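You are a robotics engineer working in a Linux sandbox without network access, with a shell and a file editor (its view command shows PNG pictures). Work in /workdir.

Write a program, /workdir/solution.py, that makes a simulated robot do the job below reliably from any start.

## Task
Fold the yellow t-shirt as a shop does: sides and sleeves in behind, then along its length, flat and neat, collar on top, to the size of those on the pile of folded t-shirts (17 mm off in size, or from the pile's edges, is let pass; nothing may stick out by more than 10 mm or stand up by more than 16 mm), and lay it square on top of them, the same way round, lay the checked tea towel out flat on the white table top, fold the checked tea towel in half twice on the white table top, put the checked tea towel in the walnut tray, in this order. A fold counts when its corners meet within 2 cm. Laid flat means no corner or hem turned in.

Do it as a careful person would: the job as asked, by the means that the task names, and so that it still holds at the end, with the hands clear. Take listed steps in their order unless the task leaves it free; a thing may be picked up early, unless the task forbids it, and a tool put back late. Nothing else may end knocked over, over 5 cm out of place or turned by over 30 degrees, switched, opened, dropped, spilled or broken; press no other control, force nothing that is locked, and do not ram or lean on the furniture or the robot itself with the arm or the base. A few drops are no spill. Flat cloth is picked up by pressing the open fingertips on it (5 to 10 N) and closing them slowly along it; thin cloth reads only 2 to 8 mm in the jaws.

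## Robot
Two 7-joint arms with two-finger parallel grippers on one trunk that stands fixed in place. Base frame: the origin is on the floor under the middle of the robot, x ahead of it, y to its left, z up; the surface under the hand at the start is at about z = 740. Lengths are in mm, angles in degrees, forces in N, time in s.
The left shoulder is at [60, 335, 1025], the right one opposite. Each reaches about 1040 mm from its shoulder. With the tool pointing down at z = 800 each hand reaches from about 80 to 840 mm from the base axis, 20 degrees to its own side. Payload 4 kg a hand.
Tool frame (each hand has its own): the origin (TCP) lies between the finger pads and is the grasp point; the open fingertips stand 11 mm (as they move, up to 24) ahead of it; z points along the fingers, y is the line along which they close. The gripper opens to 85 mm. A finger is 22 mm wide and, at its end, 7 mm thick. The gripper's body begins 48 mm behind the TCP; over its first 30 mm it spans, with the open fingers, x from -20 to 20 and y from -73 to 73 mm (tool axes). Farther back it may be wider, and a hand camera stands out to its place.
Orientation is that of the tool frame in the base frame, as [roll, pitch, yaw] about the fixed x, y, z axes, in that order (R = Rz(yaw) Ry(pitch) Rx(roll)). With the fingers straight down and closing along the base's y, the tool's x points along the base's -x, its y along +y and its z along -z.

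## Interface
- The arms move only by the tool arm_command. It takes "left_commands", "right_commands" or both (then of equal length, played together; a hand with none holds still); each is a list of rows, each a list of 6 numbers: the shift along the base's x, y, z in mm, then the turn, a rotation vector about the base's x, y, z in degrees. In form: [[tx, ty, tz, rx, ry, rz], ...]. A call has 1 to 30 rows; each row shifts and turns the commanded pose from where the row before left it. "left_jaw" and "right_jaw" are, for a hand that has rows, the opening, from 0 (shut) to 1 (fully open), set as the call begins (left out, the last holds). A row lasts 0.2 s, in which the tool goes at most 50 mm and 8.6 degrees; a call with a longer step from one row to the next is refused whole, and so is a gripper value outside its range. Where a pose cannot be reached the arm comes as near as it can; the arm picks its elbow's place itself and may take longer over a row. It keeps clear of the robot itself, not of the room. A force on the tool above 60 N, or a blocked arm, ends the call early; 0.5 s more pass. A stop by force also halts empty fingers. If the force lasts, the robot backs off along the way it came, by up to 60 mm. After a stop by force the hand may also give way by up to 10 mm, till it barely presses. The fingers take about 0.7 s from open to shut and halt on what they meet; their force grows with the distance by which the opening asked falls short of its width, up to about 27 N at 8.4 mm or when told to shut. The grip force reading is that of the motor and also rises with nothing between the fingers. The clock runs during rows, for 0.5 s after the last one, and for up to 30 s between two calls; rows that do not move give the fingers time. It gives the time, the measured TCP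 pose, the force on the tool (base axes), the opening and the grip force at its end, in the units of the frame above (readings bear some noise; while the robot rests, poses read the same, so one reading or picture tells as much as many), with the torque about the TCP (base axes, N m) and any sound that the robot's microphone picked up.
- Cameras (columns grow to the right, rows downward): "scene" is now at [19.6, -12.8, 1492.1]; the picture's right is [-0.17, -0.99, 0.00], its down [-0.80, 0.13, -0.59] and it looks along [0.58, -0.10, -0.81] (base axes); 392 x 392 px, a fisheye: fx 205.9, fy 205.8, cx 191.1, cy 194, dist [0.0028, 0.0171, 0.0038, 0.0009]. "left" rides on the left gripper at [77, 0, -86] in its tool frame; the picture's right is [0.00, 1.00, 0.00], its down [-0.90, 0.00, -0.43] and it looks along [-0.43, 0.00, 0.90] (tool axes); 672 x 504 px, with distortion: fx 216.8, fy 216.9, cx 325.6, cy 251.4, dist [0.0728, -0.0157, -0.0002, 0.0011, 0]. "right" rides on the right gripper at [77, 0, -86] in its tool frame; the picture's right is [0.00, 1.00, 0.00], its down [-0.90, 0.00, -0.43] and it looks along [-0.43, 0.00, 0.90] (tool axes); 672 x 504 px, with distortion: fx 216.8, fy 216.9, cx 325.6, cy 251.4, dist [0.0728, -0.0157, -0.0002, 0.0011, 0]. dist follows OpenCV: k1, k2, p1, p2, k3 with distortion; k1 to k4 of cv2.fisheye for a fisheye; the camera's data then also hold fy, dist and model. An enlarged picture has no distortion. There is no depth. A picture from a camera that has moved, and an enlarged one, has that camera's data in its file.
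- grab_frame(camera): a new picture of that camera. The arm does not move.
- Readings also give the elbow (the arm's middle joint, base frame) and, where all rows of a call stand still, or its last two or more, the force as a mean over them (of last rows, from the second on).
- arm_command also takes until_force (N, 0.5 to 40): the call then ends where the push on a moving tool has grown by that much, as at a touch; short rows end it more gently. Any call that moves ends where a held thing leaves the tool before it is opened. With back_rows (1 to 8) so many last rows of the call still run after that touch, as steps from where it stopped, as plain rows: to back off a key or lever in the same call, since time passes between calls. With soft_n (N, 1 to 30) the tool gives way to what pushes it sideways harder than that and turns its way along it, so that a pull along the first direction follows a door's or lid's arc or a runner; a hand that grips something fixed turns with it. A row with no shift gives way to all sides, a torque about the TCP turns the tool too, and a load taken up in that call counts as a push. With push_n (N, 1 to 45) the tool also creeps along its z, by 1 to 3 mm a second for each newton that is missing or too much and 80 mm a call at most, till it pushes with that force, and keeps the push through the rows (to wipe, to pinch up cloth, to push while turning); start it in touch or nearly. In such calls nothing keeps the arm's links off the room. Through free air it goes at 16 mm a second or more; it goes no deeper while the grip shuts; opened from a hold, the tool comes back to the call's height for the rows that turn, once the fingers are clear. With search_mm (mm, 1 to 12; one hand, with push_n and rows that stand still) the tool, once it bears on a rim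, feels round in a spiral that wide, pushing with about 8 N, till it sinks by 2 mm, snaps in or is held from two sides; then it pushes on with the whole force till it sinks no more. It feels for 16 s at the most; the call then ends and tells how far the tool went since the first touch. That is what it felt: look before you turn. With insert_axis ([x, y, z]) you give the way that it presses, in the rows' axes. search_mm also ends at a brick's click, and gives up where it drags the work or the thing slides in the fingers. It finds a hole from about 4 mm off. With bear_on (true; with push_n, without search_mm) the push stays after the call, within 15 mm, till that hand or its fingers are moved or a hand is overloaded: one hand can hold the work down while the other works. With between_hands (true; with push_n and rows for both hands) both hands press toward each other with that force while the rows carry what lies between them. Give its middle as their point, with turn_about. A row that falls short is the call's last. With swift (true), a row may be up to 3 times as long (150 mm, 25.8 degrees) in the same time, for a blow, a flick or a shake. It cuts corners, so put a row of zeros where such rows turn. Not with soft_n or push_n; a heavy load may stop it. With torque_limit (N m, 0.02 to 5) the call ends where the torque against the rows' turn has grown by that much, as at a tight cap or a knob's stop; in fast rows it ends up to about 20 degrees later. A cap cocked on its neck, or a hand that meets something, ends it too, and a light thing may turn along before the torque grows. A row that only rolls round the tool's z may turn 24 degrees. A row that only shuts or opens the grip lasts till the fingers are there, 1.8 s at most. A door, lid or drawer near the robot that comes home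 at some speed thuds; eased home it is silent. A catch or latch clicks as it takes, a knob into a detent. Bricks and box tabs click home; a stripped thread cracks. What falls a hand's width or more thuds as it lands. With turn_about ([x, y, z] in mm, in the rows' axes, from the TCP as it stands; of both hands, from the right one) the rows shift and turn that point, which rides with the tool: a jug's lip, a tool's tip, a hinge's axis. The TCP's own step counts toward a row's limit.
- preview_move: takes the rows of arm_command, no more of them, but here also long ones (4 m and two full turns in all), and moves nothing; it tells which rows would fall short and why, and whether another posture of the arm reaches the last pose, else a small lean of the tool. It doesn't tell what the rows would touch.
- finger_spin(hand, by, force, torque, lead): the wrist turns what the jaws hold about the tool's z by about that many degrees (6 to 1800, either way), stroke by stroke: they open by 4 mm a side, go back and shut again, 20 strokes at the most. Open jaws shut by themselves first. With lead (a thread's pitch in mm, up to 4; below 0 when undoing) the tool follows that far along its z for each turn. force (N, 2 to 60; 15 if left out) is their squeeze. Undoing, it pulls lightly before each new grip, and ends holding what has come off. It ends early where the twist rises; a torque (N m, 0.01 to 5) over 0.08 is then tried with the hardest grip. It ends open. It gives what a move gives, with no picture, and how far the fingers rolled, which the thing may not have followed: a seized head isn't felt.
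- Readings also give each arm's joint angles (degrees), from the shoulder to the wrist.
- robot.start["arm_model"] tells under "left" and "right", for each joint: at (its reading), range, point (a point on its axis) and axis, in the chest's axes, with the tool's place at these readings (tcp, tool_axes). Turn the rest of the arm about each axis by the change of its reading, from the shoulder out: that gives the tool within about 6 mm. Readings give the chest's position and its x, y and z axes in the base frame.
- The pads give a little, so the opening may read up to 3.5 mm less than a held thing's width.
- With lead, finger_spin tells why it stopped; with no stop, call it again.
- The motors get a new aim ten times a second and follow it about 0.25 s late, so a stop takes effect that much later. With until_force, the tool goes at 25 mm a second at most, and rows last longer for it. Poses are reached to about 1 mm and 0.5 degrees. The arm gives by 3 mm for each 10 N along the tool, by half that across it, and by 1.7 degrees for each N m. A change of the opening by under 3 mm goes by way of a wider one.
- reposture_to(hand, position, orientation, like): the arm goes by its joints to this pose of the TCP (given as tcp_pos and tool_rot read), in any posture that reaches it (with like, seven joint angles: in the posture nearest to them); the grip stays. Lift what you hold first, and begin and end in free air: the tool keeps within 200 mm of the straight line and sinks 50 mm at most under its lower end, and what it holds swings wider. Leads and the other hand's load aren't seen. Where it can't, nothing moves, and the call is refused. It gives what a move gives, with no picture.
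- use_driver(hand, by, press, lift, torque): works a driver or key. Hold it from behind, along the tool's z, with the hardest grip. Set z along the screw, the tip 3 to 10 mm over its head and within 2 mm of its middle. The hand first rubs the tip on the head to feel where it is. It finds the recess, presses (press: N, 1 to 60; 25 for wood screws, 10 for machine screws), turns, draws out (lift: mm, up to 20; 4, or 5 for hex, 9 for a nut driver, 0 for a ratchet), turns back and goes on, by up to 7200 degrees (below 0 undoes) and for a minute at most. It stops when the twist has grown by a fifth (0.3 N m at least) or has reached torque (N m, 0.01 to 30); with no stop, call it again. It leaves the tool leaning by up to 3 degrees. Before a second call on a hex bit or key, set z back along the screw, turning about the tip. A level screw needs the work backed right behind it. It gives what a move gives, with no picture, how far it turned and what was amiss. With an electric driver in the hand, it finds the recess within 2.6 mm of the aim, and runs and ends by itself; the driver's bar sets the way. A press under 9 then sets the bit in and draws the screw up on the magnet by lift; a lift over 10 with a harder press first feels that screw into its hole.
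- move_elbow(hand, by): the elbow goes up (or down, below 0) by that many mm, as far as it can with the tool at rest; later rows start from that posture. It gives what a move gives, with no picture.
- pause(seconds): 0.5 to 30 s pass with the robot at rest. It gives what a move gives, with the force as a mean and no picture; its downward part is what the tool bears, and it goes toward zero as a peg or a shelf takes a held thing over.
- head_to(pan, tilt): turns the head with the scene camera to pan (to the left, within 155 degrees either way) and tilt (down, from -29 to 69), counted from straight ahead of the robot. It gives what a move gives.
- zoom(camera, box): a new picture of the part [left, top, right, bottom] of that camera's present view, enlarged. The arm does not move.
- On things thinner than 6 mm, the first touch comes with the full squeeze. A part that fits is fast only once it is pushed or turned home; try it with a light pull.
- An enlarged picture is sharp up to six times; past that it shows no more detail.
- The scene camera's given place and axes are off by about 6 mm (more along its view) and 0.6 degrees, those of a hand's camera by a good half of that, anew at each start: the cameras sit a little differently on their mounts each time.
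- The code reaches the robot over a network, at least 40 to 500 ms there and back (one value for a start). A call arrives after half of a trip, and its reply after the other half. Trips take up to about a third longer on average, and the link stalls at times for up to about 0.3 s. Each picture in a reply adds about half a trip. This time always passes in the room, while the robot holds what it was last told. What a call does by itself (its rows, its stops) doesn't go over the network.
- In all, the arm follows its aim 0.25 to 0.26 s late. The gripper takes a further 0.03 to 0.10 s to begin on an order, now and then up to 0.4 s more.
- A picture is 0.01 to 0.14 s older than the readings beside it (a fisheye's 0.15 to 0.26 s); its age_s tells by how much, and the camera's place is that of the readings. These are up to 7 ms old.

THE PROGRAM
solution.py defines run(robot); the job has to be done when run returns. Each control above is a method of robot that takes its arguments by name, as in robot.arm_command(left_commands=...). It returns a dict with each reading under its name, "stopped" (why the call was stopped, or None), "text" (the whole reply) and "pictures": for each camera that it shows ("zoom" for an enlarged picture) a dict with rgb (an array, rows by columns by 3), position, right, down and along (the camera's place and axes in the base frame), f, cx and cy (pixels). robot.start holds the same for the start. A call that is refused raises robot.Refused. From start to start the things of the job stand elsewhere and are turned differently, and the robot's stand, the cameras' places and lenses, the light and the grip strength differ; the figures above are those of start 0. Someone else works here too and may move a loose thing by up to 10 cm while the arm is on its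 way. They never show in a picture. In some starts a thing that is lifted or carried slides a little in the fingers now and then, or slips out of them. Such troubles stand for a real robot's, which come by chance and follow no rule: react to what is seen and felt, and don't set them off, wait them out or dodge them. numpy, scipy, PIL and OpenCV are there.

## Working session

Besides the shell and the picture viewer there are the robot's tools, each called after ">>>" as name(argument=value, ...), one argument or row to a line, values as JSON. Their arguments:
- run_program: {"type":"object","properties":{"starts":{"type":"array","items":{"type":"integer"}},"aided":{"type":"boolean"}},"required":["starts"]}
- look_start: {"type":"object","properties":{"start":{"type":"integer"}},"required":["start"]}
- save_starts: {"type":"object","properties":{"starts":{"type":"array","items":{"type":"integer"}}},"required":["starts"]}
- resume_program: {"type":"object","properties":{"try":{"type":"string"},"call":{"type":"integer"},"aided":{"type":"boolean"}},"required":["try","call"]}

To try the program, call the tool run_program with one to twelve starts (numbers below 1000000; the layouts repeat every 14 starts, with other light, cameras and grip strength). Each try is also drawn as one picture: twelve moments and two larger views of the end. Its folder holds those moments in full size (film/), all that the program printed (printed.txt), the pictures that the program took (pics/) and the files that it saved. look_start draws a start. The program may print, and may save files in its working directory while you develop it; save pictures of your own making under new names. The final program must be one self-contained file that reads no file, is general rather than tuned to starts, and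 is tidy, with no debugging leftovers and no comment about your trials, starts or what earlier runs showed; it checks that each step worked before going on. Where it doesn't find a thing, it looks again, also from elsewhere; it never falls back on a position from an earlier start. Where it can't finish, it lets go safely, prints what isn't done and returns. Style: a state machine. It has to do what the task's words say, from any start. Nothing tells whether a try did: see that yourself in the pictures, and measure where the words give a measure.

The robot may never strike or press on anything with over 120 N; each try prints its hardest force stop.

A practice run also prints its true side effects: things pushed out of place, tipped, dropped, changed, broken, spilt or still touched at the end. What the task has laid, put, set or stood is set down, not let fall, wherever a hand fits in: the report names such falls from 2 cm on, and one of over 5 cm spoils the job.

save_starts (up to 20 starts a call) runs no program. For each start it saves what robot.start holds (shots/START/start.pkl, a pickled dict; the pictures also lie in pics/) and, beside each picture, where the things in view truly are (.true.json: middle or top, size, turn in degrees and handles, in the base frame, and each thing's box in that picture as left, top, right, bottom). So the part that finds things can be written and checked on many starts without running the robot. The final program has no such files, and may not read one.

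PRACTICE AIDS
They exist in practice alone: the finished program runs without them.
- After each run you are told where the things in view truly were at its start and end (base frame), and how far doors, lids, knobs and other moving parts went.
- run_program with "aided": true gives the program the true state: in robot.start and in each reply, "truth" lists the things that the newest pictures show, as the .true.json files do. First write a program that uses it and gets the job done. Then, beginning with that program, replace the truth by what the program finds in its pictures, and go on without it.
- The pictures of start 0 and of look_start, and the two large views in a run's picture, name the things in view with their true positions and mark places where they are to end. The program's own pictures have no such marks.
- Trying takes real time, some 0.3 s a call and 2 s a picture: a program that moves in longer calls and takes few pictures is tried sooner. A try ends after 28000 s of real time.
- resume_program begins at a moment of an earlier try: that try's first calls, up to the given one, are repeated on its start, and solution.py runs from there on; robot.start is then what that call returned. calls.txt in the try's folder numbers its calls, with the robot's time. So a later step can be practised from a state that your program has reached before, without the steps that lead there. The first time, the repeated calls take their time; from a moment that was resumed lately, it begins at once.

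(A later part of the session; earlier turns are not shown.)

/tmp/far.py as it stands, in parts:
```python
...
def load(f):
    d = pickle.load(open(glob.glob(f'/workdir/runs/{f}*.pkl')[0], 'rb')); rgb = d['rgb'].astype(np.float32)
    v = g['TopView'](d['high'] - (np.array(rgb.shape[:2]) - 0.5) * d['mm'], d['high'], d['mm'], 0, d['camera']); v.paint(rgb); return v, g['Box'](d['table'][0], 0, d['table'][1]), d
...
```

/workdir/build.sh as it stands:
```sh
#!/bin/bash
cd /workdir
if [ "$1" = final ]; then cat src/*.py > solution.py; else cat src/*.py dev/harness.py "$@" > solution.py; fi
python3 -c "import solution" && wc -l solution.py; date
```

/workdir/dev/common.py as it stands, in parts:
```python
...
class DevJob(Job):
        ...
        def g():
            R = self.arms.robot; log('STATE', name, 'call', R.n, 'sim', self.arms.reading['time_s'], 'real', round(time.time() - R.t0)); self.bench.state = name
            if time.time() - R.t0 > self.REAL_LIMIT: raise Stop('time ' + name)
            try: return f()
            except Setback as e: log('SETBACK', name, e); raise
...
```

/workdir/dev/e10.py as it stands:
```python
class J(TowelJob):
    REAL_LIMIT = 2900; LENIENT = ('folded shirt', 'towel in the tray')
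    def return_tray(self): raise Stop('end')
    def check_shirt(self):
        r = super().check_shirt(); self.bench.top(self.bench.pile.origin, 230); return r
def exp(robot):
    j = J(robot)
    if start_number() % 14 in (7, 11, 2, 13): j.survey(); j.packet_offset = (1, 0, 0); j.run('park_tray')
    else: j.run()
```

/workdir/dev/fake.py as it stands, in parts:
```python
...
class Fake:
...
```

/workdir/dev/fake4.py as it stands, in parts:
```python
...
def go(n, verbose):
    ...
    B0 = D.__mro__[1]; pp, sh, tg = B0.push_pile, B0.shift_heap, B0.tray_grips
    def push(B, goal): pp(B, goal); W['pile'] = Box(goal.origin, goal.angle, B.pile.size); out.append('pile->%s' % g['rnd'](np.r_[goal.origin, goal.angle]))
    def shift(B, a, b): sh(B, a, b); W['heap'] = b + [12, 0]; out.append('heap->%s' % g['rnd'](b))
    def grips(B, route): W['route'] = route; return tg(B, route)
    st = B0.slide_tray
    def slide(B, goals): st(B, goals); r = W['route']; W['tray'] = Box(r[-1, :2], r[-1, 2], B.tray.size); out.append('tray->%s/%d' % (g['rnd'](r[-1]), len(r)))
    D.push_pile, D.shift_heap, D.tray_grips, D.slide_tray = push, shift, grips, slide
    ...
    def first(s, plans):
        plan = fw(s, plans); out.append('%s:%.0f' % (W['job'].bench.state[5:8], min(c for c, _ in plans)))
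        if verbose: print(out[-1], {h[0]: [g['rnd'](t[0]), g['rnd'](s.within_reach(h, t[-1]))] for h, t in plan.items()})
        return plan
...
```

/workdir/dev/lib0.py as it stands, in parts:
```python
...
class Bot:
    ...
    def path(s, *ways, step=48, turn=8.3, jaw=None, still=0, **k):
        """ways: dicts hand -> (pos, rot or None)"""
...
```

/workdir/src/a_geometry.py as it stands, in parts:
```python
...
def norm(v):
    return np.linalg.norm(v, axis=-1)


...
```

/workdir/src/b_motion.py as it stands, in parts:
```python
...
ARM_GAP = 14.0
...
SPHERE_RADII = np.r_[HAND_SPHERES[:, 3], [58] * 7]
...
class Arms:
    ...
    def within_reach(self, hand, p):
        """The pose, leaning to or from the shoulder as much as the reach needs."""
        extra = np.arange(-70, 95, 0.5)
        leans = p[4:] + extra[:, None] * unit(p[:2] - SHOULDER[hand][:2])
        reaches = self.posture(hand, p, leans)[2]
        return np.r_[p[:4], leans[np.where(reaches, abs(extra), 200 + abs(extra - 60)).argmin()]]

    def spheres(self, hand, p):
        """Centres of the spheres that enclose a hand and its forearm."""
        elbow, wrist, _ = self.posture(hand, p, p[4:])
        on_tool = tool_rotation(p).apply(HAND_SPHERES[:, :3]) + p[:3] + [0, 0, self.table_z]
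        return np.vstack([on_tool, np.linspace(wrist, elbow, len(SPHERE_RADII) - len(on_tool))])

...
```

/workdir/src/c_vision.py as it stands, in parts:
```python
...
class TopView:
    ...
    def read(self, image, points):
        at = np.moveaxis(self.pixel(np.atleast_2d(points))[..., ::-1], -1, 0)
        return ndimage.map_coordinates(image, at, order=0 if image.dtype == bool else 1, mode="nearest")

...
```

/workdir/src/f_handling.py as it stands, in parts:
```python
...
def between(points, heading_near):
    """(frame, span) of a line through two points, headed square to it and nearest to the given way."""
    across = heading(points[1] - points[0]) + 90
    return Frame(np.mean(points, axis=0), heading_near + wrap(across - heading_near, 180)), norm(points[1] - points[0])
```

```bash
cd /workdir && cat > /tmp/gaps.py <<'EOF'
import sys, re
s = open('/workdir/dev/fake4.py').read()
s = s.replace("""out.append('%s:%.0f' % (W['job'].bench.state[5:8], min(c for c, _ in plans)))""",
"""out.append(gaps(g, s, plan, W))""").replace("def go(", """def gaps(g, s, p, W):
    if len(p) < 2: return ''
    R = g['SPHERE_RADII']; S = [np.array([s.spheres(h, s.within_reach(h, q)) for q in t]) for h, t in p.items()]
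    G = (np.linalg.norm(S[0][:, :, None] - S[1][:, None], axis=-1) - R[:, None] - R).min(axis=0)
    return '%s:%.0f/%.0f' % (W['job'].bench.state[5:8], G.min(), min(G[11:].min(), G[:, 11:].min()))
def go(""").replace("out.append('pile", "('pile").replace("out.append('heap", "('heap").replace("out.append('tray", "('tray")
exec(s)
EOF
./build.sh dev/common.py dev/e10.py; for n in 0 1 3 4 5 6 8 9 10 12; do (python3 /tmp/gaps.py $n $n 2>&1 | grep y0 | head -1) & done; wait
```

```text
2175 solution.py
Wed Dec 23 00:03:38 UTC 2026
12 y0 30.0 sim 204 cpu 4  shi:53/95 shi:108/183  fir:57/57 sec:205/269  ont:21/87  
3 y0 30.0 sim 204 cpu 4  shi:53/95 shi:108/183  fir:57/57 sec:205/269  ont:21/87  
1 y0 30.0 sim 218 cpu 5  shi:53/95 shi:108/183  fir:57/57 sec:205/269  ont:21/87  
10 y0 -20.0 sim 223 cpu 5  shi:53/89 shi:108/184  fir:50/50 sec:205/270  ont:26/93  
4 y0 -20.0 sim 222 cpu 5  shi:53/89 shi:108/184  fir:50/50 sec:205/270  ont:26/93  
0 y0 30.0 sim 222 cpu 5  shi:53/95 shi:108/183  fir:57/57 sec:205/269  ont:15/84  
8 y0 30.0 sim 221 cpu 5  shi:53/95 shi:108/183  fir:57/57 sec:205/269  ont:21/87  
6 y0 30.0 sim 222 cpu 5  shi:53/95 shi:108/183  fir:57/57 sec:204/270  ont:17/81  
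9 y0 55.0 sim 220 cpu 5  shi:52/98 shi:108/180  fir:55/55 sec:161/278  ont:21/39  
5 y0 30.0 sim 219 cpu 5  shi:53/95 shi:108/183  fir:50/50 sec:160/281  ont:18/45  
```

```bash
cd /workdir && cat > /tmp/g2.py <<'EOF'
import sys, numpy as np
sys.path.insert(0, '/workdir/dev'); sys.path.insert(0, '/tmp'); from fake import Fake; from far import g
a = g['Arms'](g['Spy'](Fake(67))); R = g['SPHERE_RADII']; P = g['pose']; r = g['rnd']
for lx in (703, 740, 765, 800, 822):
    S = [a.spheres(h, a.within_reach(h, p)) for h, p in (('left', P((lx, 335), 3, -87)), ('right', P((466, 322), 3, 93)))]
    G = np.linalg.norm(S[0][:, None] - S[1], axis=-1) - R[:, None] - R; i = np.unravel_index(G.argmin(), G.shape)
    print(lx, round(G.min()), i, r(S[0][i[0]]), r(S[1][i[1]]))
EOF
python3 /tmp/g2.py; grep -h "meet the other" runs/021*/log.txt | wc -l; python3 - <<'EOF'
import pickle, glob
d = pickle.load(open(sorted(glob.glob('/workdir/shots/*/start.pkl'))[0], 'rb'))
import pprint; pprint.pprint(d['arm_model']['left'], width=200)
EOF
```

```text
703 38 (np.int64(13), np.int64(9)) [520, 335, 1178] [432, 268, 1071]
740 21 (np.int64(14), np.int64(9)) [496, 335, 1171] [432, 268, 1071]
765 -5 (np.int64(15), np.int64(9)) [461, 335, 1154] [432, 268, 1071]
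800 -9 (np.int64(15), np.int64(9)) [463, 335, 1148] [432, 268, 1071]
822 -12 (np.int64(15), np.int64(9)) [464, 335, 1144] [432, 268, 1071]
3
{'at': [3.82, 12.44, 25.64, 83.02, -5.37, 85.75, -158.3],
 'axis': [[0.0, 0.0, -1.0], [0.0666, 0.9978, 0.0], [0.215, -0.0143, 0.9765], [-0.3616, 0.9277, 0.0932], [0.9266, 0.3687, -0.0742], [-0.3697, 0.9292, -0.0001], [0.0, -0.0001, -1.0]],
 'point': [[60.0, 330.0, -128.4], [60.4, 335.4, 0.0], [106.0, 338.7, 205.4], [153.5, 329.8, 410.3], [349.0, 400.7, 394.2], [447.2, 439.6, 386.4], [447.3, 439.4, 218.9]],
 'range': [[-175.0, 175.0], [-126.0, 126.0], [-175.0, 175.0], [2.0, 145.0], [-175.0, 175.0], [-117.0, 117.0], [-175.0, 175.0]],
 'slides': [False, False, False, False, False, False, False],
 'tcp': [447.3, 439.4, 76.9],
 'tool_axes': [[-1.0, 0.0001, 0.0], [0.0001, 1.0, -0.0001], [0.0, -0.0001, -1.0]]}
```

```bash
cd /workdir && python3 /tmp/sk.py
```

```text
594 199 4
    0 43/553 {'l':[708,341,-84,0,0],'r':[461,324,92,0,13]}[36, 22, 95]
    2 37/863 {'r':[480,57,96,0,0],'l':[727,74,-88,0,-12]}[47, 102, 65]
615 148 0
    0 51/293 {'l':[739,282,-88,0,0],'r':[491,282,88,1,25]}[82, 72, 112]
    2 50/996 {'l':[491,14,-88,0,0],'r':[739,14,88,1,22]}[82, 92, 78]
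615 148 -8
    0 57/418 {'l':[756,263,-96,0,0],'r':[511,298,80,5,25]}[51, 38, 68]
    2 30/971 {'l':[474,33,-96,0,0],'r':[719,-2,80,2,9]}[62, 96, 73]
615 148 8
    0 36/378 {'l':[719,298,-80,0,0],'r':[474,263,96,-1,12]}[42, 33, 90]
    2 45/808 {'r':[511,-2,100,0,0],'l':[756,33,-69,5,-12]}[58, 86, 50]
615 98 0
    0 44/502 {'l':[739,232,-88,0,0],'r':[491,232,88,1,12]}[21, 17, 57]
    2 45/988 {'l':[491,-36,-88,0,0],'r':[739,-36,88,1,14]}[41, 74, 61]
615 20 0
    0 37/696 {'l':[739,154,-88,0,0],'r':[491,154,88,1,12]}[31, 45, 67]
    2 46/704 {'l':[491,-114,-88,1,-12],'r':[739,-114,88,0,2]}[45, 77, 58]
560 220 90
    1 32/673 {'l':[463,15,-86,0,0],'r':[657,15,86,1,12]}[41, 77, 58]
    3 51/600 {'l':[657,425,94,0,0],'r':[463,425,86,2,30]}[63, 71, 102]
560 170 90
    1 30/591 {'l':[463,-35,-86,1,-12],'r':[657,-35,86,0,0]}[51, 86, 70]
    3 37/962 {'l':[657,375,-86,0,0],'r':[463,375,86,1,21]}[59, 49, 79]
560 80 90
    1 30/804 {'l':[463,-125,-86,1,-12],'r':[657,-125,86,0,0]}[45, 81, 52]
    3 37/681 {'l':[657,285,-86,0,0],'r':[463,285,86,1,12]}[32, 31, 69]
```

```bash
cd /workdir && python3 - <<'EOF'
import sys; sys.path.insert(0, '/tmp'); from ed import *
between('src/b_motion.py', "                gap = np.inf\n", "        return sorted(found, key=lambda plan: plan[0])", """                gap = forearm_gap = np.inf
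                if len(choice) == 2:
                    apart = norm(spheres[0][:, :, None] - spheres[1][:, None]).min(axis=0)
                    gaps = apart - SPHERE_RADII[:, None] - SPHERE_RADII
                    gap, forearm_gap = gaps.min(), min(gaps[-5:].min(), gaps[:, -5:].min())
                if gap >= ARM_GAP and forearm_gap >= 2 * ARM_GAP:
                    cramped = 0.5 * max(0, 50 - gap) + 2 * max(0, 45 - forearm_gap)
                    found.append((sum(costs) + cramped, dict(zip(order, chosen))))
""")
EOF
./build.sh dev/common.py dev/e10.py; python3 /tmp/sk.py;  for n in 0 1 4 5 9; do (python3 /tmp/gaps.py $n $n 2>&1 | grep y0 | head -1) & done; wait; python3 dev/fake6.py 7 -11 2 13
```

```text
2177 solution.py
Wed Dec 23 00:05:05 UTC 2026
594 199 4
    0 48/336 {'l':[708,341,-84,0,0],'r':[461,324,107,-5,16]}[45, 45, 122]
    2 37/773 {'r':[480,57,96,0,0],'l':[727,74,-88,0,-12]}[47, 102, 65]
615 148 0
    0 51/253 {'l':[739,282,-88,0,0],'r':[491,282,88,1,25]}[82, 72, 112]
    2 50/846 {'l':[491,14,-88,0,0],'r':[739,14,88,1,22]}[82, 92, 78]
615 148 -8
    0 70/389 {'l':[756,263,-96,0,0],'r':[511,298,80,5,25]}[51, 38, 68]
    2 30/837 {'l':[474,33,-96,0,0],'r':[719,-2,80,2,9]}[62, 96, 73]
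615 148 8
    0 49/254 {'l':[719,298,-80,2,-12],'r':[474,263,96,-1,12]}[81, 70, 121]
    2 45/706 {'r':[511,-2,100,0,0],'l':[756,33,-69,5,-12]}[58, 86, 50]
615 98 0
    0 49/464 {'l':[739,232,-88,1,-12],'r':[491,232,88,1,12]}[62, 55, 89]
    2 52/852 {'l':[491,-36,-88,0,0],'r':[739,-36,88,1,14]}[41, 74, 61]
615 20 0
    0 49/584 {'l':[739,154,-88,1,-12],'r':[491,154,88,1,12]}[78, 86, 109]
    2 47/558 {'l':[491,-114,-88,1,-12],'r':[739,-114,88,0,2]}[45, 77, 58]
560 220 90
    1 32/559 {'l':[463,15,-86,1,-12],'r':[657,15,86,0,0]}[53, 90, 79]
    3 51/576 {'l':[657,425,94,0,0],'r':[463,425,86,2,30]}[63, 71, 102]
560 170 90
    1 30/477 {'l':[463,-35,-86,1,-12],'r':[657,-35,86,0,0]}[51, 86, 70]
    3 37/848 {'l':[657,375,-86,0,0],'r':[463,375,86,1,21]}[59, 49, 79]
560 80 90
    1 30/699 {'l':[463,-125,-86,1,-12],'r':[657,-125,86,0,0]}[45, 81, 52]
    3 49/573 {'l':[657,285,-86,1,-12],'r':[463,285,86,1,12]}[58, 62, 93]
0 y0 30.0 sim 222 cpu 4  shi:53/95 shi:108/183  fir:57/57 sec:205/269  ont:15/84  
4 y0 -20.0 sim 222 cpu 4  shi:53/89 shi:108/184  fir:50/50 sec:205/270  ont:26/93  
9 y0 55.0 sim 220 cpu 5  shi:52/98 shi:108/180  fir:55/55 sec:161/278  ont:15/54  
1 y0 30.0 sim 218 cpu 5  shi:53/95 shi:108/183  fir:57/57 sec:205/269  ont:21/87  
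5 y0 30.0 sim 219 cpu 5  shi:53/95 shi:108/183  fir:50/50 sec:160/281  ont:18/45  
Not done: fold the t-shirt and lay it on the pile; put the pile back in its place
7 sim 306 cpu 6
survey park_tray spread_towel lift_towel spread_towel shift_towel spread_towel shift_towel spread_towel smooth_towel spread_towel halve_towel smooth_crease check_fold edge_towel edge_towel quarter_towel check_fold edge_towel fetch_tray fetch_tray edge_towel load_tray check_towel return_tray return_tray 
Not done: fold the t-shirt and lay it on the pile; put the pile back in its place
11 sim 614 cpu 13
survey park_tray spread_towel lift_towel spread_towel shift_towel spread_towel shift_towel spread_towel smooth_towel spread_towel halve_towel smooth_crease check_fold edge_towel edge_towel quarter_towel check_fold edge_towel fetch_tray fetch_tray edge_towel load_tray check_towel clear_tray clear_tray park_tray park_tray spread_towel lift_towel spread_towel shift_towel spread_towel shift_towel spread_towel smooth_towel spread_towel halve_towel smooth_crease check_fold edge_towel edge_towel quarter_towel check_fold edge_towel fetch_tray fetch_tray edge_towel load_tray check_towel return_tray return_tray 
Not done: fold the t-shirt and lay it on the pile; put the pile back in its place
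2 sim 293 cpu 6
survey park_tray park_tray spread_towel lift_towel spread_towel smooth_towel spread_towel halve_towel smooth_crease check_fold edge_towel edge_towel quarter_towel check_fold edge_towel fetch_tray fetch_tray edge_towel load_tray check_towel return_tray return_tray 
Not done: fold the t-shirt and lay it on the pile; put the pile back in its place
13 sim 295 cpu 7
survey park_tray park_tray spread_towel lift_towel spread_towel shift_towel spread_towel shift_towel spread_towel smooth_towel spread_towel halve_towel smooth_crease check_fold edge_towel edge_towel quarter_towel check_fold edge_towel fetch_tray fetch_tray edge_towel load_tray check_towel return_tray return_tray 
```

```bash
cd /workdir && cp -r src src_023
```

```text
(no output)
```

>>> run_program(
  starts=[184,189,193,195,198,203,207,209,212,217,221,223],
  aided=true,
)

```text
start 184: the program ran to its end; ended at 793 s after 398 calls; force stops 0; side effects: none; picture: runs/023_start184/film.png
truly, at the start (base frame, mm): yellow t-shirt middle [799.0, 521.0, 773.0], its own corners (two of the hem, then the upper outer ends) [[773.0, 431.0, 742.0], [699.0, 591.0, 745.0], [774.0, 585.0, 741.0], [808.0, 502.0, 741.0]], the middle of its top edge [796.0, 589.0, 742.0], 18% lying open; checked tea towel middle [511.0, 478.0, 761.0], its own corners [[471.0, 524.0, 741.0], [406.0, 459.0, 750.0], [618.0, 474.0, 741.0], [613.0, 565.0, 741.0]], 20% lying open; white table top top [699.0, 110.0, 740.0], turned 90.0 degrees; linen tray top [693.0, 43.0, 746.0], turned -161.0 degrees; walnut tray middle [693.0, 43.0, 755.0], turned -161.0 degrees; domed nut middle [359.0, 795.0, 751.0], turned -90.0 degrees; nylon collar middle [424.0, 785.0, 745.0], turned -90.0 degrees
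truly, at the end (base frame, mm): yellow t-shirt middle [474.0, 531.0, 757.0], its own corners (two of the hem, then the upper outer ends) [[571.0, 500.0, 745.0], [455.0, 425.0, 742.0], [397.0, 485.0, 748.0], [674.0, 534.0, 741.0]], the middle of its top edge [433.0, 496.0, 741.0], 30% lying open; checked tea towel middle [611.0, -39.0, 750.0], its own corners [[374.0, -34.0, 752.0], [614.0, 12.0, 741.0], [731.0, -118.0, 741.0], [643.0, -148.0, 741.0]], 40% lying open; white table top top [699.0, 110.0, 740.0], turned 90.0 degrees; linen tray top [861.0, -296.0, 746.0], turned -85.0 degrees; nylon collar middle [424.0, 785.0, 745.0], turned -90.0 degrees; domed nut middle [359.0, 795.0, 751.0], turned -90.0 degrees; folded blue t-shirt middle [585.0, -280.0, 771.0], turned 14.0 degrees; folded green t-shirt middle [583.0, -266.0, 750.0], turned 11.0 degrees; long brass spacer middle [569.0, 808.0, 773.0], turned -90.0 degrees; grind wheel middle [424.0, 860.0, 746.0], turned -90.0 degrees; thumb nut middle [359.0, 860.0, 746.0], turned -90.0 degrees; iron bridge middle [489.0, 860.0, 748.0], turned -90.0 degrees; long brass spacer middle [569.0, 858.0, 773.0], turned -90.0 degrees; pin block middle [569.0, 860.0, 752.0], turned -90.0 degrees; thumb nut middle [359.0, 920.0, 746.0], turned -90.0 degrees; coil spring middle [424.0, 930.0, 748.0], turned -90.0 degrees
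quarter_towel: a layer is missing from the fingers
<run_path>.Stop: time spread_towel

start 189: the program ran to its end; ended at 769 s after 351 calls; force stops 0; side effects: none; picture: runs/023_start189/film.png
truly, at the start (base frame, mm): yellow t-shirt middle [778.0, 440.0, 773.0], its own corners (two of the hem, then the upper outer ends) [[727.0, 360.0, 742.0], [703.0, 535.0, 745.0], [773.0, 508.0, 741.0], [782.0, 419.0, 741.0]], the middle of its top edge [795.0, 505.0, 742.0], 19% lying open; checked tea towel middle [536.0, 351.0, 763.0], its own corners [[489.0, 358.0, 741.0], [454.0, 304.0, 774.0], [639.0, 329.0, 741.0], [611.0, 456.0, 743.0]], 20% lying open; white table top top [699.0, 10.0, 740.0], turned 90.0 degrees; linen tray top [788.0, -356.0, 746.0], turned 76.0 degrees; folded blue t-shirt middle [511.0, -268.0, 771.0], turned -2.0 degrees; folded green t-shirt middle [522.0, -258.0, 750.0], turned -5.0 degrees
truly, at the end (base frame, mm): yellow t-shirt middle [608.0, 502.0, 757.0], its own corners (two of the hem, then the upper outer ends) [[538.0, 441.0, 763.0], [605.0, 430.0, 742.0], [749.0, 434.0, 747.0], [665.0, 437.0, 748.0]], the middle of its top edge [755.0, 544.0, 751.0], 29% lying open; checked tea towel middle [642.0, 79.0, 742.0], its own corners [[854.0, -60.0, 741.0], [851.0, 171.0, 743.0], [427.0, 200.0, 741.0], [435.0, -54.0, 759.0]], 89% lying open; white table top top [699.0, 10.0, 740.0], turned 90.0 degrees; linen tray top [788.0, -356.0, 746.0], turned 76.0 degrees; walnut tray middle [788.0, -356.0, 755.0], turned 76.0 degrees; folded green t-shirt middle [522.0, -258.0, 750.0], turned -5.0 degrees; folded blue t-shirt middle [511.0, -268.0, 771.0], turned -2.0 degrees
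<run_path>.Stop: time spread_towel

start 193: the program ran to its end; ended at 405 s after 220 calls; force stops 0; side effects: none; picture: runs/023_start193/film.png
truly, at the start (base frame, mm): yellow t-shirt middle [773.0, 509.0, 773.0], its own corners (two of the hem, then the upper outer ends) [[725.0, 428.0, 742.0], [695.0, 602.0, 745.0], [765.0, 577.0, 741.0], [777.0, 488.0, 741.0]], the middle of its top edge [787.0, 575.0, 742.0], 18% lying open; checked tea towel middle [486.0, 433.0, 760.0], its own corners [[441.0, 463.0, 741.0], [382.0, 403.0, 765.0], [561.0, 391.0, 741.0], [590.0, 528.0, 741.0]], 23% lying open; white table top top [699.0, 110.0, 740.0], turned 90.0 degrees; linen tray top [739.0, -219.0, 746.0], turned 90.0 degrees; folded blue t-shirt middle [475.0, -215.0, 771.0], turned 2.0 degrees; folded green t-shirt middle [481.0, -204.0, 750.0], turned 0.0 degrees; nylon collar middle [424.0, 785.0, 745.0], turned -90.0 degrees; long brass spacer middle [569.0, 808.0, 773.0], turned -90.0 degrees
truly, at the end (base frame, mm): yellow t-shirt middle [773.0, 509.0, 773.0], its own corners (two of the hem, then the upper outer ends) [[725.0, 428.0, 742.0], [695.0, 602.0, 745.0], [765.0, 577.0, 741.0], [777.0, 488.0, 741.0]], the middle of its top edge [787.0, 575.0, 742.0], 18% lying open; checked tea towel middle [584.0, 170.0, 749.0], its own corners [[653.0, 269.0, 749.0], [658.0, 276.0, 749.0], [652.0, 276.0, 752.0], [654.0, 272.0, 747.0]], 26% lying open; white table top top [699.0, 110.0, 740.0], turned 90.0 degrees; linen tray top [597.0, 169.0, 746.0], turned 90.0 degrees; walnut tray middle [597.0, 169.0, 755.0], turned 90.0 degrees; folded blue t-shirt middle [475.0, -215.0, 771.0], turned 2.0 degrees; folded green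 t-shirt middle [481.0, -204.0, 750.0], turned 0.0 degrees
<run_path>.Stop: end

start 195: the program ran to its end; ended at 468 s after 254 calls; force stops 0; side effects: none; picture: runs/023_start195/film.png
truly, at the start (base frame, mm): yellow t-shirt middle [793.0, 504.0, 773.0], its own corners (two of the hem, then the upper outer ends) [[744.0, 423.0, 742.0], [715.0, 598.0, 745.0], [786.0, 573.0, 741.0], [797.0, 483.0, 741.0]], the middle of its top edge [808.0, 570.0, 742.0], 18% lying open; checked tea towel middle [517.0, 422.0, 762.0], its own corners [[471.0, 445.0, 741.0], [418.0, 394.0, 769.0], [626.0, 414.0, 741.0], [596.0, 528.0, 742.0]], 20% lying open; white table top top [699.0, 110.0, 740.0], turned 90.0 degrees; linen tray top [640.0, 115.0, 746.0], turned -35.0 degrees; walnut tray middle [640.0, 115.0, 755.0], turned -35.0 degrees; nylon collar middle [424.0, 785.0, 745.0], turned -90.0 degrees
truly, at the end (base frame, mm): yellow t-shirt middle [793.0, 504.0, 773.0], its own corners (two of the hem, then the upper outer ends) [[744.0, 423.0, 742.0], [715.0, 598.0, 745.0], [786.0, 573.0, 741.0], [797.0, 483.0, 741.0]], the middle of its top edge [808.0, 570.0, 742.0], 18% lying open; checked tea towel middle [583.0, 48.0, 753.0], its own corners [[617.0, 168.0, 760.0], [658.0, 133.0, 748.0], [627.0, 153.0, 751.0], [648.0, 160.0, 755.0]], 27% lying open; white table top top [699.0, 110.0, 740.0], turned 90.0 degrees; linen tray top [592.0, 37.0, 746.0], turned -90.0 degrees; walnut tray middle [592.0, 37.0, 755.0], turned -90.0 degrees; folded blue t-shirt middle [573.0, -301.0, 771.0], turned 3.0 degrees; folded green t-shirt middle [579.0, -289.0, 750.0], turned 0.0 degrees
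lift_towel: the left hand is empty
<run_path>.Stop: end

start 198: the program ran to its end; ended at 799 s after 444 calls; force stops 0; side effects: none; picture: runs/023_start198/film.png
truly, at the start (base frame, mm): yellow t-shirt middle [799.0, 521.0, 773.0], its own corners (two of the hem, then the upper outer ends) [[773.0, 430.0, 742.0], [699.0, 591.0, 745.0], [774.0, 585.0, 741.0], [808.0, 502.0, 741.0]], the middle of its top edge [796.0, 588.0, 742.0], 18% lying open; checked tea towel middle [511.0, 478.0, 761.0], its own corners [[471.0, 524.0, 741.0], [406.0, 459.0, 750.0], [619.0, 474.0, 741.0], [613.0, 565.0, 741.0]], 20% lying open; white table top top [699.0, 110.0, 740.0], turned 90.0 degrees; linen tray top [693.0, 42.0, 746.0], turned -161.0 degrees; long brass spacer middle [569.0, 808.0, 773.0], turned -90.0 degrees; nylon collar middle [424.0, 785.0, 745.0], turned -90.0 degrees; long brass spacer middle [569.0, 858.0, 773.0], turned -90.0 degrees; domed nut middle [359.0, 795.0, 751.0], turned -90.0 degrees; iron bridge middle [489.0, 860.0, 748.0], turned -90.0 degrees; burr spindle middle [569.0, 910.0, 820.0], turned -90.0 degrees; pin block middle [569.0, 860.0, 752.0], turned -90.0 degrees; grind wheel middle [424.0, 860.0, 746.0], turned -90.0 degrees; thumb nut middle [359.0, 860.0, 746.0], turned -90.0 degrees
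truly, at the end (base frame, mm): yellow t-shirt middle [807.0, 525.0, 771.0], its own corners (two of the hem, then the upper outer ends) [[777.0, 428.0, 742.0], [696.0, 583.0, 745.0], [774.0, 585.0, 741.0], [810.0, 501.0, 741.0]], the middle of its top edge [797.0, 588.0, 743.0], 19% lying open; checked tea towel middle [575.0, 256.0, 752.0], its own corners [[538.0, 76.0, 747.0], [649.0, 258.0, 748.0], [577.0, 302.0, 741.0], [574.0, 104.0, 747.0]], 32% lying open; white table top top [699.0, 110.0, 740.0], turned 90.0 degrees; linen tray top [865.0, -295.0, 746.0], turned -85.0 degrees; long brass spacer middle [569.0, 808.0, 773.0], turned -90.0 degrees; folded blue t-shirt middle [585.0, -280.0, 771.0], turned 14.0 degrees; nylon collar middle [424.0, 785.0, 745.0], turned -90.0 degrees; folded green t-shirt middle [583.0, -266.0, 750.0], turned 11.0 degrees; long brass spacer middle [569.0, 858.0, 773.0], turned -90.0 degrees; domed nut middle [359.0, 795.0, 751.0], turned -90.0 degrees
halve_towel: the left hand is empty
spread_towel: stopped in row 6 (left hand): the arm was blocked; the commanded pose is now the measured one
<run_path>.Stop: time spread_towel

start 203: the program ran to its end; ended at 577 s after 271 calls; force stops 0; side effects: none; picture: runs/023_start203/film.png
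truly, at the start (base frame, mm): yellow t-shirt middle [778.0, 440.0, 773.0], its own corners (two of the hem, then the upper outer ends) [[727.0, 360.0, 742.0], [703.0, 535.0, 745.0], [773.0, 508.0, 741.0], [782.0, 418.0, 741.0]], the middle of its top edge [795.0, 505.0, 742.0], 19% lying open; checked tea towel middle [536.0, 350.0, 763.0], its own corners [[489.0, 358.0, 741.0], [454.0, 304.0, 774.0], [639.0, 329.0, 741.0], [611.0, 456.0, 743.0]], 20% lying open; white table top top [699.0, 10.0, 740.0], turned 90.0 degrees; linen tray top [788.0, -357.0, 746.0], turned 76.0 degrees; long brass spacer middle [569.0, 708.0, 773.0], turned -90.0 degrees; nylon collar middle [424.0, 685.0, 745.0], turned -90.0 degrees; folded blue t-shirt middle [511.0, -268.0, 771.0], turned -2.0 degrees; domed nut middle [359.0, 695.0, 751.0], turned -90.0 degrees; folded green t-shirt middle [521.0, -258.0, 750.0], turned -5.0 degrees; long brass spacer middle [569.0, 758.0, 773.0], turned -90.0 degrees; iron bridge middle [489.0, 760.0, 748.0], turned -90.0 degrees; burr spindle middle [569.0, 810.0, 820.0], turned -90.0 degrees
truly, at the end (base frame, mm): yellow t-shirt middle [778.0, 440.0, 773.0], its own corners (two of the hem, then the upper outer ends) [[727.0, 360.0, 742.0], [703.0, 535.0, 745.0], [773.0, 508.0, 741.0], [782.0, 418.0, 741.0]], the middle of its top edge [795.0, 505.0, 742.0], 19% lying open; checked tea towel middle [588.0, 118.0, 750.0], its own corners [[660.0, 223.0, 749.0], [665.0, 212.0, 750.0], [658.0, 221.0, 747.0], [656.0, 226.0, 753.0]], 27% lying open; white table top top [699.0, 10.0, 740.0], turned 90.0 degrees; linen tray top [599.0, 115.0, 746.0], turned 90.0 degrees; walnut tray middle [599.0, 115.0, 755.0], turned 90.0 degrees; folded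 blue t-shirt middle [511.0, -268.0, 771.0], turned -2.0 degrees; folded green t-shirt middle [521.0, -258.0, 750.0], turned -5.0 degrees
<run_path>.Stop: end

start 207: the program ran to its end; ended at 580 s after 273 calls; force stops 0; side effects: none; picture: runs/023_start207/film.png
truly, at the start (base frame, mm): yellow t-shirt middle [773.0, 509.0, 773.0], its own corners (two of the hem, then the upper outer ends) [[725.0, 428.0, 742.0], [695.0, 602.0, 745.0], [765.0, 577.0, 741.0], [777.0, 488.0, 741.0]], the middle of its top edge [787.0, 575.0, 742.0], 18% lying open; checked tea towel middle [486.0, 433.0, 760.0], its own corners [[441.0, 463.0, 741.0], [382.0, 403.0, 765.0], [561.0, 391.0, 741.0], [590.0, 528.0, 741.0]], 23% lying open; white table top top [699.0, 110.0, 740.0], turned 90.0 degrees; linen tray top [739.0, -219.0, 746.0], turned 90.0 degrees; folded blue t-shirt middle [475.0, -215.0, 771.0], turned 2.0 degrees; folded green t-shirt middle [481.0, -204.0, 750.0], turned 0.0 degrees; nylon collar middle [424.0, 785.0, 745.0], turned -90.0 degrees; long brass spacer middle [569.0, 808.0, 773.0], turned -90.0 degrees
truly, at the end (base frame, mm): yellow t-shirt middle [778.0, 511.0, 772.0], its own corners (two of the hem, then the upper outer ends) [[729.0, 426.0, 742.0], [693.0, 600.0, 745.0], [765.0, 577.0, 741.0], [778.0, 488.0, 741.0]], the middle of its top edge [788.0, 575.0, 742.0], 19% lying open; checked tea towel middle [590.0, 165.0, 750.0], its own corners [[668.0, 266.0, 747.0], [645.0, 274.0, 753.0], [663.0, 264.0, 749.0], [658.0, 269.0, 748.0]], 26% lying open; white table top top [699.0, 110.0, 740.0], turned 90.0 degrees; linen tray top [595.0, 161.0, 746.0], turned 90.0 degrees; walnut tray middle [595.0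, 161.0, 755.0], turned 90.0 degrees; folded blue t-shirt middle [475.0, -215.0, 771.0], turned 2.0 degrees; folded green t-shirt middle [481.0, -204.0, 750.0], turned 0.0 degrees
lift_towel: stopped in row 17 (right hand): the held thing left the tool; the commanded pose is now the measured one
<run_path>.Stop: end

start 209: the program ran to its end; ended at 823 s after 440 calls; force stops 1, the hardest at 60 N; side effects: none; picture: runs/023_start209/film.png
truly, at the start (base frame, mm): yellow t-shirt middle [793.0, 504.0, 773.0], its own corners (two of the hem, then the upper outer ends) [[744.0, 423.0, 742.0], [715.0, 598.0, 745.0], [786.0, 573.0, 741.0], [797.0, 483.0, 741.0]], the middle of its top edge [808.0, 570.0, 742.0], 18% lying open; checked tea towel middle [517.0, 422.0, 762.0], its own corners [[471.0, 445.0, 741.0], [418.0, 394.0, 769.0], [626.0, 414.0, 741.0], [596.0, 528.0, 742.0]], 20% lying open; white table top top [699.0, 110.0, 740.0], turned 90.0 degrees; linen tray top [640.0, 115.0, 746.0], turned -35.0 degrees; walnut tray middle [640.0, 115.0, 755.0], turned -35.0 degrees
truly, at the end (base frame, mm): yellow t-shirt middle [793.0, 504.0, 773.0], its own corners (two of the hem, then the upper outer ends) [[744.0, 423.0, 742.0], [715.0, 598.0, 745.0], [786.0, 573.0, 741.0], [797.0, 483.0, 741.0]], the middle of its top edge [808.0, 570.0, 742.0], 18% lying open; checked tea towel middle [513.0, 80.0, 740.0], its own corners [[736.0, -41.0, 741.0], [697.0, 232.0, 741.0], [355.0, 187.0, 668.0], [348.0, -91.0, 741.0]], 82% lying open; white table top top [699.0, 110.0, 740.0], turned 90.0 degrees; linen tray top [861.0, -293.0, 746.0], turned -5.0 degrees; nylon collar middle [424.0, 785.0, 745.0], turned -90.0 degrees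; domed nut middle [359.0, 795.0, 751.0], turned -90.0 degrees; folded blue t-shirt middle [573.0, -301.0, 771.0], turned 3.0 degrees; folded green t-shirt middle [579.0, -289.0, 750.0], turned 0.0 degrees; long brass spacer middle [569.0, 808.0, 773.0], turned -90.0 degrees; thumb nut middle [359.0, 860.0, 746.0], turned -90.0 degrees; grind wheel middle [424.0, 860.0, 746.0], turned -90.0 degrees
lift_towel: stopped in row 7 (right hand): the held thing left the tool; the commanded pose is now the measured one
lift_towel: the left hand is empty
smooth_towel: stopped in row 2 (right hand): the force on the tool passed its limit at 60 N (the readings are from after the stop); the commanded pose is now the measured one
<run_path>.Stop: time spread_towel

start 212: the program ran to its end; ended at 799 s after 382 calls; force stops 0; side effects: none; picture: runs/023_start212/film.png
truly, at the start (base frame, mm): yellow t-shirt middle [799.0, 521.0, 773.0], its own corners (two of the hem, then the upper outer ends) [[773.0, 430.0, 742.0], [699.0, 591.0, 745.0], [774.0, 585.0, 741.0], [808.0, 502.0, 741.0]], the middle of its top edge [796.0, 588.0, 742.0], 18% lying open; checked tea towel middle [511.0, 478.0, 761.0], its own corners [[471.0, 524.0, 741.0], [406.0, 459.0, 750.0], [619.0, 474.0, 741.0], [613.0, 565.0, 741.0]], 20% lying open; white table top top [699.0, 110.0, 740.0], turned 90.0 degrees; linen tray top [693.0, 42.0, 746.0], turned -161.0 degrees
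truly, at the end (base frame, mm): yellow t-shirt middle [575.0, 532.0, 756.0], its own corners (two of the hem, then the upper outer ends) [[745.0, 512.0, 749.0], [505.0, 488.0, 742.0], [494.0, 527.0, 741.0], [567.0, 489.0, 741.0]], the middle of its top edge [459.0, 572.0, 741.0], 33% lying open; checked tea towel middle [472.0, 118.0, 742.0], its own corners [[329.0, 226.0, 729.0], [620.0, 223.0, 741.0], [618.0, 219.0, 745.0], [330.0, 208.0, 733.0]], 49% lying open; white table top top [699.0, 110.0, 740.0], turned 90.0 degrees; linen tray top [857.0, -300.0, 746.0], turned -86.0 degrees; folded blue t-shirt middle [585.0, -280.0, 771.0], turned 14.0 degrees; folded green t-shirt middle [583.0, -266.0, 750.0], turned 11.0 degrees
quarter_towel: a layer is missing from the fingers
<run_path>.Stop: time edge_towel

start 217: the program ran to its end; ended at 402 s after 229 calls; force stops 0; side effects: none; picture: runs/023_start217/film.png
truly, at the start (base frame, mm): yellow t-shirt middle [778.0, 440.0, 773.0], its own corners (two of the hem, then the upper outer ends) [[727.0, 360.0, 742.0], [703.0, 535.0, 745.0], [773.0, 508.0, 741.0], [782.0, 419.0, 741.0]], the middle of its top edge [795.0, 505.0, 742.0], 19% lying open; checked tea towel middle [536.0, 351.0, 763.0], its own corners [[489.0, 358.0, 741.0], [454.0, 304.0, 774.0], [639.0, 329.0, 741.0], [611.0, 456.0, 743.0]], 20% lying open; white table top top [699.0, 10.0, 740.0], turned 90.0 degrees; linen tray top [788.0, -356.0, 746.0], turned 76.0 degrees; long brass spacer middle [569.0, 708.0, 773.0], turned -90.0 degrees; nylon collar middle [424.0, 685.0, 745.0], turned -90.0 degrees; folded blue t-shirt middle [511.0, -268.0, 771.0], turned -2.0 degrees; domed nut middle [359.0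, 695.0, 751.0], turned -90.0 degrees; folded green t-shirt middle [522.0, -258.0, 750.0], turned -5.0 degrees
truly, at the end (base frame, mm): yellow t-shirt middle [778.0, 440.0, 773.0], its own corners (two of the hem, then the upper outer ends) [[727.0, 360.0, 742.0], [703.0, 535.0, 745.0], [773.0, 508.0, 741.0], [782.0, 419.0, 741.0]], the middle of its top edge [795.0, 505.0, 742.0], 19% lying open; checked tea towel middle [591.0, 125.0, 749.0], its own corners [[660.0, 228.0, 750.0], [665.0, 223.0, 749.0], [664.0, 228.0, 747.0], [655.0, 231.0, 753.0]], 26% lying open; white table top top [699.0, 10.0, 740.0], turned 90.0 degrees; linen tray top [598.0, 121.0, 746.0], turned 90.0 degrees; walnut tray middle [598.0, 121.0, 755.0], turned 90.0 degrees; folded blue t-shirt middle [511.0, -268.0, 771.0], turned -2.0 degrees; folded green t-shirt middle [522.0, -258.0, 750.0], turned -5.0 degrees
<run_path>.Stop: end

start 221: the program ran to its end; ended at 853 s after 363 calls; force stops 0; side effects: none; picture: runs/023_start221/film.png
truly, at the start (base frame, mm): yellow t-shirt middle [773.0, 509.0, 773.0], its own corners (two of the hem, then the upper outer ends) [[725.0, 428.0, 742.0], [695.0, 602.0, 745.0], [765.0, 577.0, 741.0], [777.0, 488.0, 741.0]], the middle of its top edge [787.0, 575.0, 742.0], 18% lying open; checked tea towel middle [486.0, 433.0, 760.0], its own corners [[441.0, 463.0, 741.0], [382.0, 403.0, 765.0], [561.0, 391.0, 741.0], [590.0, 528.0, 741.0]], 23% lying open; white table top top [699.0, 110.0, 740.0], turned 90.0 degrees; linen tray top [739.0, -219.0, 746.0], turned 90.0 degrees; long brass spacer middle [569.0, 808.0, 773.0], turned -90.0 degrees; nylon collar middle [424.0, 785.0, 745.0], turned -90.0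 degrees; domed nut middle [359.0, 795.0, 751.0], turned -90.0 degrees; long brass spacer middle [569.0, 858.0, 773.0], turned -90.0 degrees; folded blue t-shirt middle [475.0, -215.0, 771.0], turned 2.0 degrees; iron bridge middle [489.0, 860.0, 748.0], turned -90.0 degrees; pin block middle [569.0, 860.0, 752.0], turned -90.0 degrees; burr spindle middle [569.0, 910.0, 820.0], turned -90.0 degrees; grind wheel middle [424.0, 860.0, 746.0], turned -90.0 degrees; folded green t-shirt middle [481.0, -204.0, 750.0], turned 0.0 degrees; thumb nut middle [359.0, 860.0, 746.0], turned -90.0 degrees
truly, at the end (base frame, mm): yellow t-shirt middle [792.0, 521.0, 769.0], its own corners (two of the hem, then the upper outer ends) [[732.0, 423.0, 742.0], [688.0, 593.0, 745.0], [765.0, 577.0, 741.0], [782.0, 487.0, 741.0]], the middle of its top edge [790.0, 575.0, 742.0], 21% lying open; checked tea towel middle [589.0, 175.0, 742.0], its own corners [[789.0, 6.0, 741.0], [814.0, 299.0, 741.0], [389.0, 344.0, 741.0], [366.0, 56.0, 741.0]], 98% lying open; white table top top [699.0, 110.0, 740.0], turned 90.0 degrees; linen tray top [739.0, -219.0, 746.0], turned 90.0 degrees
lift_towel: the left hand is empty
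halve_towel: the right hand is empty
lift_towel: the left hand is empty
<run_path>.Stop: time spread_towel

start 223: the program ran to its end; ended at 395 s after 232 calls; force stops 0; side effects: none; picture: runs/023_start223/film.png
truly, at the start (base frame, mm): yellow t-shirt middle [793.0, 504.0, 773.0], its own corners (two of the hem, then the upper outer ends) [[744.0, 423.0, 742.0], [715.0, 597.0, 745.0], [786.0, 572.0, 741.0], [797.0, 483.0, 741.0]], the middle of its top edge [808.0, 570.0, 742.0], 18% lying open; checked tea towel middle [517.0, 422.0, 762.0], its own corners [[471.0, 445.0, 741.0], [419.0, 394.0, 769.0], [626.0, 414.0, 741.0], [596.0, 528.0, 742.0]], 20% lying open; white table top top [699.0, 110.0, 740.0], turned 90.0 degrees; linen tray top [640.0, 115.0, 746.0], turned -35.0 degrees; walnut tray middle [640.0, 115.0, 755.0], turned -35.0 degrees
truly, at the end (base frame, mm): yellow t-shirt middle [793.0, 504.0, 773.0], its own corners (two of the hem, then the upper outer ends) [[744.0, 423.0, 742.0], [715.0, 597.0, 745.0], [786.0, 572.0, 741.0], [797.0, 483.0, 741.0]], the middle of its top edge [808.0, 570.0, 742.0], 18% lying open; checked tea towel middle [585.0, 90.0, 750.0], its own corners [[649.0, 194.0, 748.0], [657.0, 194.0, 748.0], [652.0, 193.0, 751.0], [647.0, 197.0, 747.0]], 25% lying open; white table top top [699.0, 110.0, 740.0], turned 90.0 degrees; linen tray top [596.0, 83.0, 746.0], turned -90.0 degrees; walnut tray middle [596.0, 83.0, 755.0], turned -90.0 degrees; folded blue t-shirt middle [573.0, -301.0, 771.0], turned 3.0 degrees; folded green t-shirt middle [579.0, -289.0, 750.0], turned 0.0 degrees
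<run_path>.Stop: end
```

```bash
cd /workdir; cat dev/r.py; for n in 184 189 193 195 198 203; do python3 dev/r.py runs/023_start$n; done | cut -c1-170
```

```text
import sys, re
for d in sys.argv[1:]:
    out = []; halves = 0
    for l in open(d + '/log.txt'):
        l = l.strip().replace(', ', ',')
        if l.startswith('RES spread'):
            w = l.split(); s = '%s:%d' % (w[2], round(100 * float(w[4])))
            if 'vis' in w: s += '(%s)' % w[w.index('D') + 1]
            out.append(s)
        elif l.startswith('RES'): out.append('\n    ' + re.sub(r' c\d+| mean.*', '', l[4:]))
        elif l.startswith('NOTE lift'): out.append('L' + l[10] + 'f' * ('flip' in l))
        elif l.startswith('SPAN') and out: out[-1] += l[5:]
        elif l.startswith('NOTE trail'): out.append('trail')
        elif l.startswith('NOTE stroke'): out.append('S' + l[-1])
        elif l.startswith('STATE square'): out.append('SQ')
        elif l.startswith('STATE halve'): out.append('HALVE@' + l.split()[3] + '/' + l.split()[-1])
        elif l.startswith('SETBACK'):
            out.append('!' + ('slip' if 'left the tool' in l else l.split(' ', 2)[2][:24]))
            if 'halve_towel no way' in l: break
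        elif l.startswith(('FAULT', 'NOTE in tray', 'NOTE beyond')): out.append(l.replace('NOTE ', ''))
        elif l.startswith('NOTE folded'): out.append('ex' + l.split()[3])
    print(d[9:], *out)
start184 p1:20 trail p2:25 LF434 p3:61 LT237 p4:98(33) S0 S2 p5:99(31) S2 p6:98(32) S0 S2 p7:96(52) LT378 p8:96(34) S0 S2 p9:96(42) p10:97(41) S3 p11:98(26) S2 p12:98(24)
    smooth_ p15 0.53 top 15 [24,-35,-9] [2,-22,1] x [414,420] z [2,5,4,11] 
    check_f p16 0.54 top 14 [27,-32,-9] [4,-22,2] x [417,421] z [2,6,4,11] ex[17,12] beyond -4 918 
    edge_to p17 0.53 top 15 [-31,-27,-9] [-23,-3,1] x [352,383] z [2,5,4,11] beyond -42 -8 
    edge_to p18 0.52 top 15 [-23,-27,-24] [-22,-4,1] x [315,338] z [-18,5,4,6] beyond 0 1 !a layer is missing from  
    check_f p19 0.52 top 15 [-22,-28,-26] [-22,-4,2] x [315,337] z [-19,6,4,7] ex[22,14] FAULT towel's fold 
    clear_t p20 0.52 top 15 [-22,-28,-26] [-22,-4,2] x [315,337] z [-19,6,4,7] p21:52 LT178 p22:44 LT168 p23:49 trail p24:48 LF517 p25:55 LT LT534
start189 p1:20 trail p2:44 LF398 p3:41 LF484 p4:56 LT170 p5:78 LT192 p6:81 LT323 p7:94(6) S0 S2 p8:95(1) LT238 p9:88(0) S0 S2 p10:88(-6) LT377 p11:90(46) S0 S2 p12:92(20)
start193 p1:23 trail p2:38 LF458 p3:55 LT237 p4:98(1) S0 S2 p5:97(-16) SQ p6:98(-8) HALVE@117/551 
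    smooth_ p8 0.5 top 10 [2,-7,-1] [-1,-2,3] x [418,419] z [5,8,5,6] 
    check_f p9 0.5 top 10 [2,-7,0] [-2,-2,3] x [419,420] z [5,8,5,5] ex[6,-2] beyond -7 900 
    edge_to p10 0.5 top 9 [-5,-3,0] [-1,1,2] x [368,369] z [5,7,5,5] beyond -40 18 
    edge_to p11 0.51 top 9 [-6,-3,-1] [-2,2,2] x [330,332] z [5,5,3,6] beyond -2 3 
    check_f p13 0.25 top 21 rel [[-6,-4,3],[4,4,1],[4,1,3],[-2,-1,1]] MAX 14 ex[6,0] beyond -164 -2 
    edge_to p14 0.25 top 10 rel [[-6,-4,3],[4,4,1],[2,2,4],[-1,-1,1]] MAX 13 beyond 2 11 
    edge_to p15 0.25 top 10 rel [[-6,-4,3],[4,4,1],[2,2,4],[-1,-1,1]] MAX 13 beyond 1 11 in tray? -12 [6,-3] 
    check_t p18 0.26 top 20 rel [[-1,-4,9],[4,3,9],[-2,3,12],[0,-1,7]] MAX 9
start195 p1:20 trail p2:35 LF !the left hand is empty p3:35 LF331 p4:40 LT423 p5:70 LT376 p6:98(-8) S0 S2 p7:97(14) SQ p8:98(7) HALVE@154/840 
    smooth_ p10 0.5 top 24 [-5,-10,-5] [14,-11,0] x [417,420] z [3,2,2,8] 
    check_f p11 0.51 top 22 [-6,-10,-7] [17,-14,-4] x [423,424] z [2,1,5,9] ex[14,7] beyond -14 903 
    edge_to p12 0.51 top 17 [-10,6,-6] [-14,-18,-4] x [354,368] z [3,1,5,9] beyond -42 0 
    edge_to p13 0.5 top 16 [-11,5,-6] [-10,-19,-10] x [321,331] z [3,-21,-11,9] beyond 0 0 
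    check_f p15 0.26 top 27 rel [[-18,10,2],[19,-19,1],[3,3,8],[-3,5,7]] MAX 47 ex[4,3] beyond -162 21 
    edge_to p16 0.24 top 27 rel [[-17,12,2],[20,-19,1],[-1,2,7],[-3,6,8]] MAX 48 beyond 3 17 
    edge_to p17 0.24 top 27 rel [[-17,12,2],[20,-19,1],[-1,2,7],[-3,6,8]] MAX 48 beyond 3 15 in tray? -6 [13,9] 
    check_t p20 0.27 top 37 rel [[-20,14,20],[20,-20,8],[-10,0,11],[10,6,15]] MAX 55
start198 p1:20 trail p2:31 LF478 p3:55 LT224 p4:90(19) S0 S2 p5:96(22) SQ p6:96(14) SQ p7:97(14) HALVE@141/748 !the left hand is empty p9:51 LT208 p10:53 LT207 p11:48 tra
    smooth_ p21 0.53 top 16 [1,-27,2] [-36,-27,0] x [405,424] z [10,1,1,8] 
    check_f p22 0.53 top 15 [1,-26,0] [-36,-28,0] x [405,427] z [9,1,1,9] ex[23,10] FAULT towel's fold 
    clear_t p23 0.53 top 15 [1,-26,0] [-36,-28,0] x [405,427] z [9,1,1,9] p24:53 LT208 p25:52 LT208 p26:52 trail
start203 p1:20 trail p2:45 LF500 p3:55 LT177 p4:83 LT363 p5:96(31) S0 S2 p6:98(36) LT223 p7:99(1) S0 S2 p8:99(6) HALVE@167/1060 
    smooth_ p10 0.51 top 20 [0,4,1] [15,-1,2] x [416,420] z [7,3,1,6] 
    check_f p11 0.51 top 12 [6,6,0] [12,-2,2] x [419,421] z [8,3,1,8] ex[3,0] beyond -6 900 
    edge_to p12 0.51 top 12 [6,-4,1] [-2,-12,2] x [368,374] z [9,3,1,8] beyond -41 5 
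    edge_to p13 0.5 top 11 [7,-5,2] [-2,-12,2] x [328,335] z [5,3,1,3] beyond -1 4 
    check_f p15 0.26 top 22 rel [[-4,4,3],[2,-10,3],[0,1,1],[2,4,6]] MAX 15 ex[3,7] beyond -164 4 
    edge_to p16 0.26 top 17 rel [[-2,4,2],[4,-10,3],[0,2,1],[-2,6,6]] MAX 17 beyond 2 6 
    edge_to p17 0.26 top 17 rel [[-2,4,2],[4,-10,3],[0,2,1],[-2,6,6]] MAX 17 beyond 2 5 in tray? -15 [4,-2] 
    check_t p20 0.27 top 21 rel [[0,2,9],[5,-8,10],[-2,0,7],[-4,6,13]] MAX 17
```

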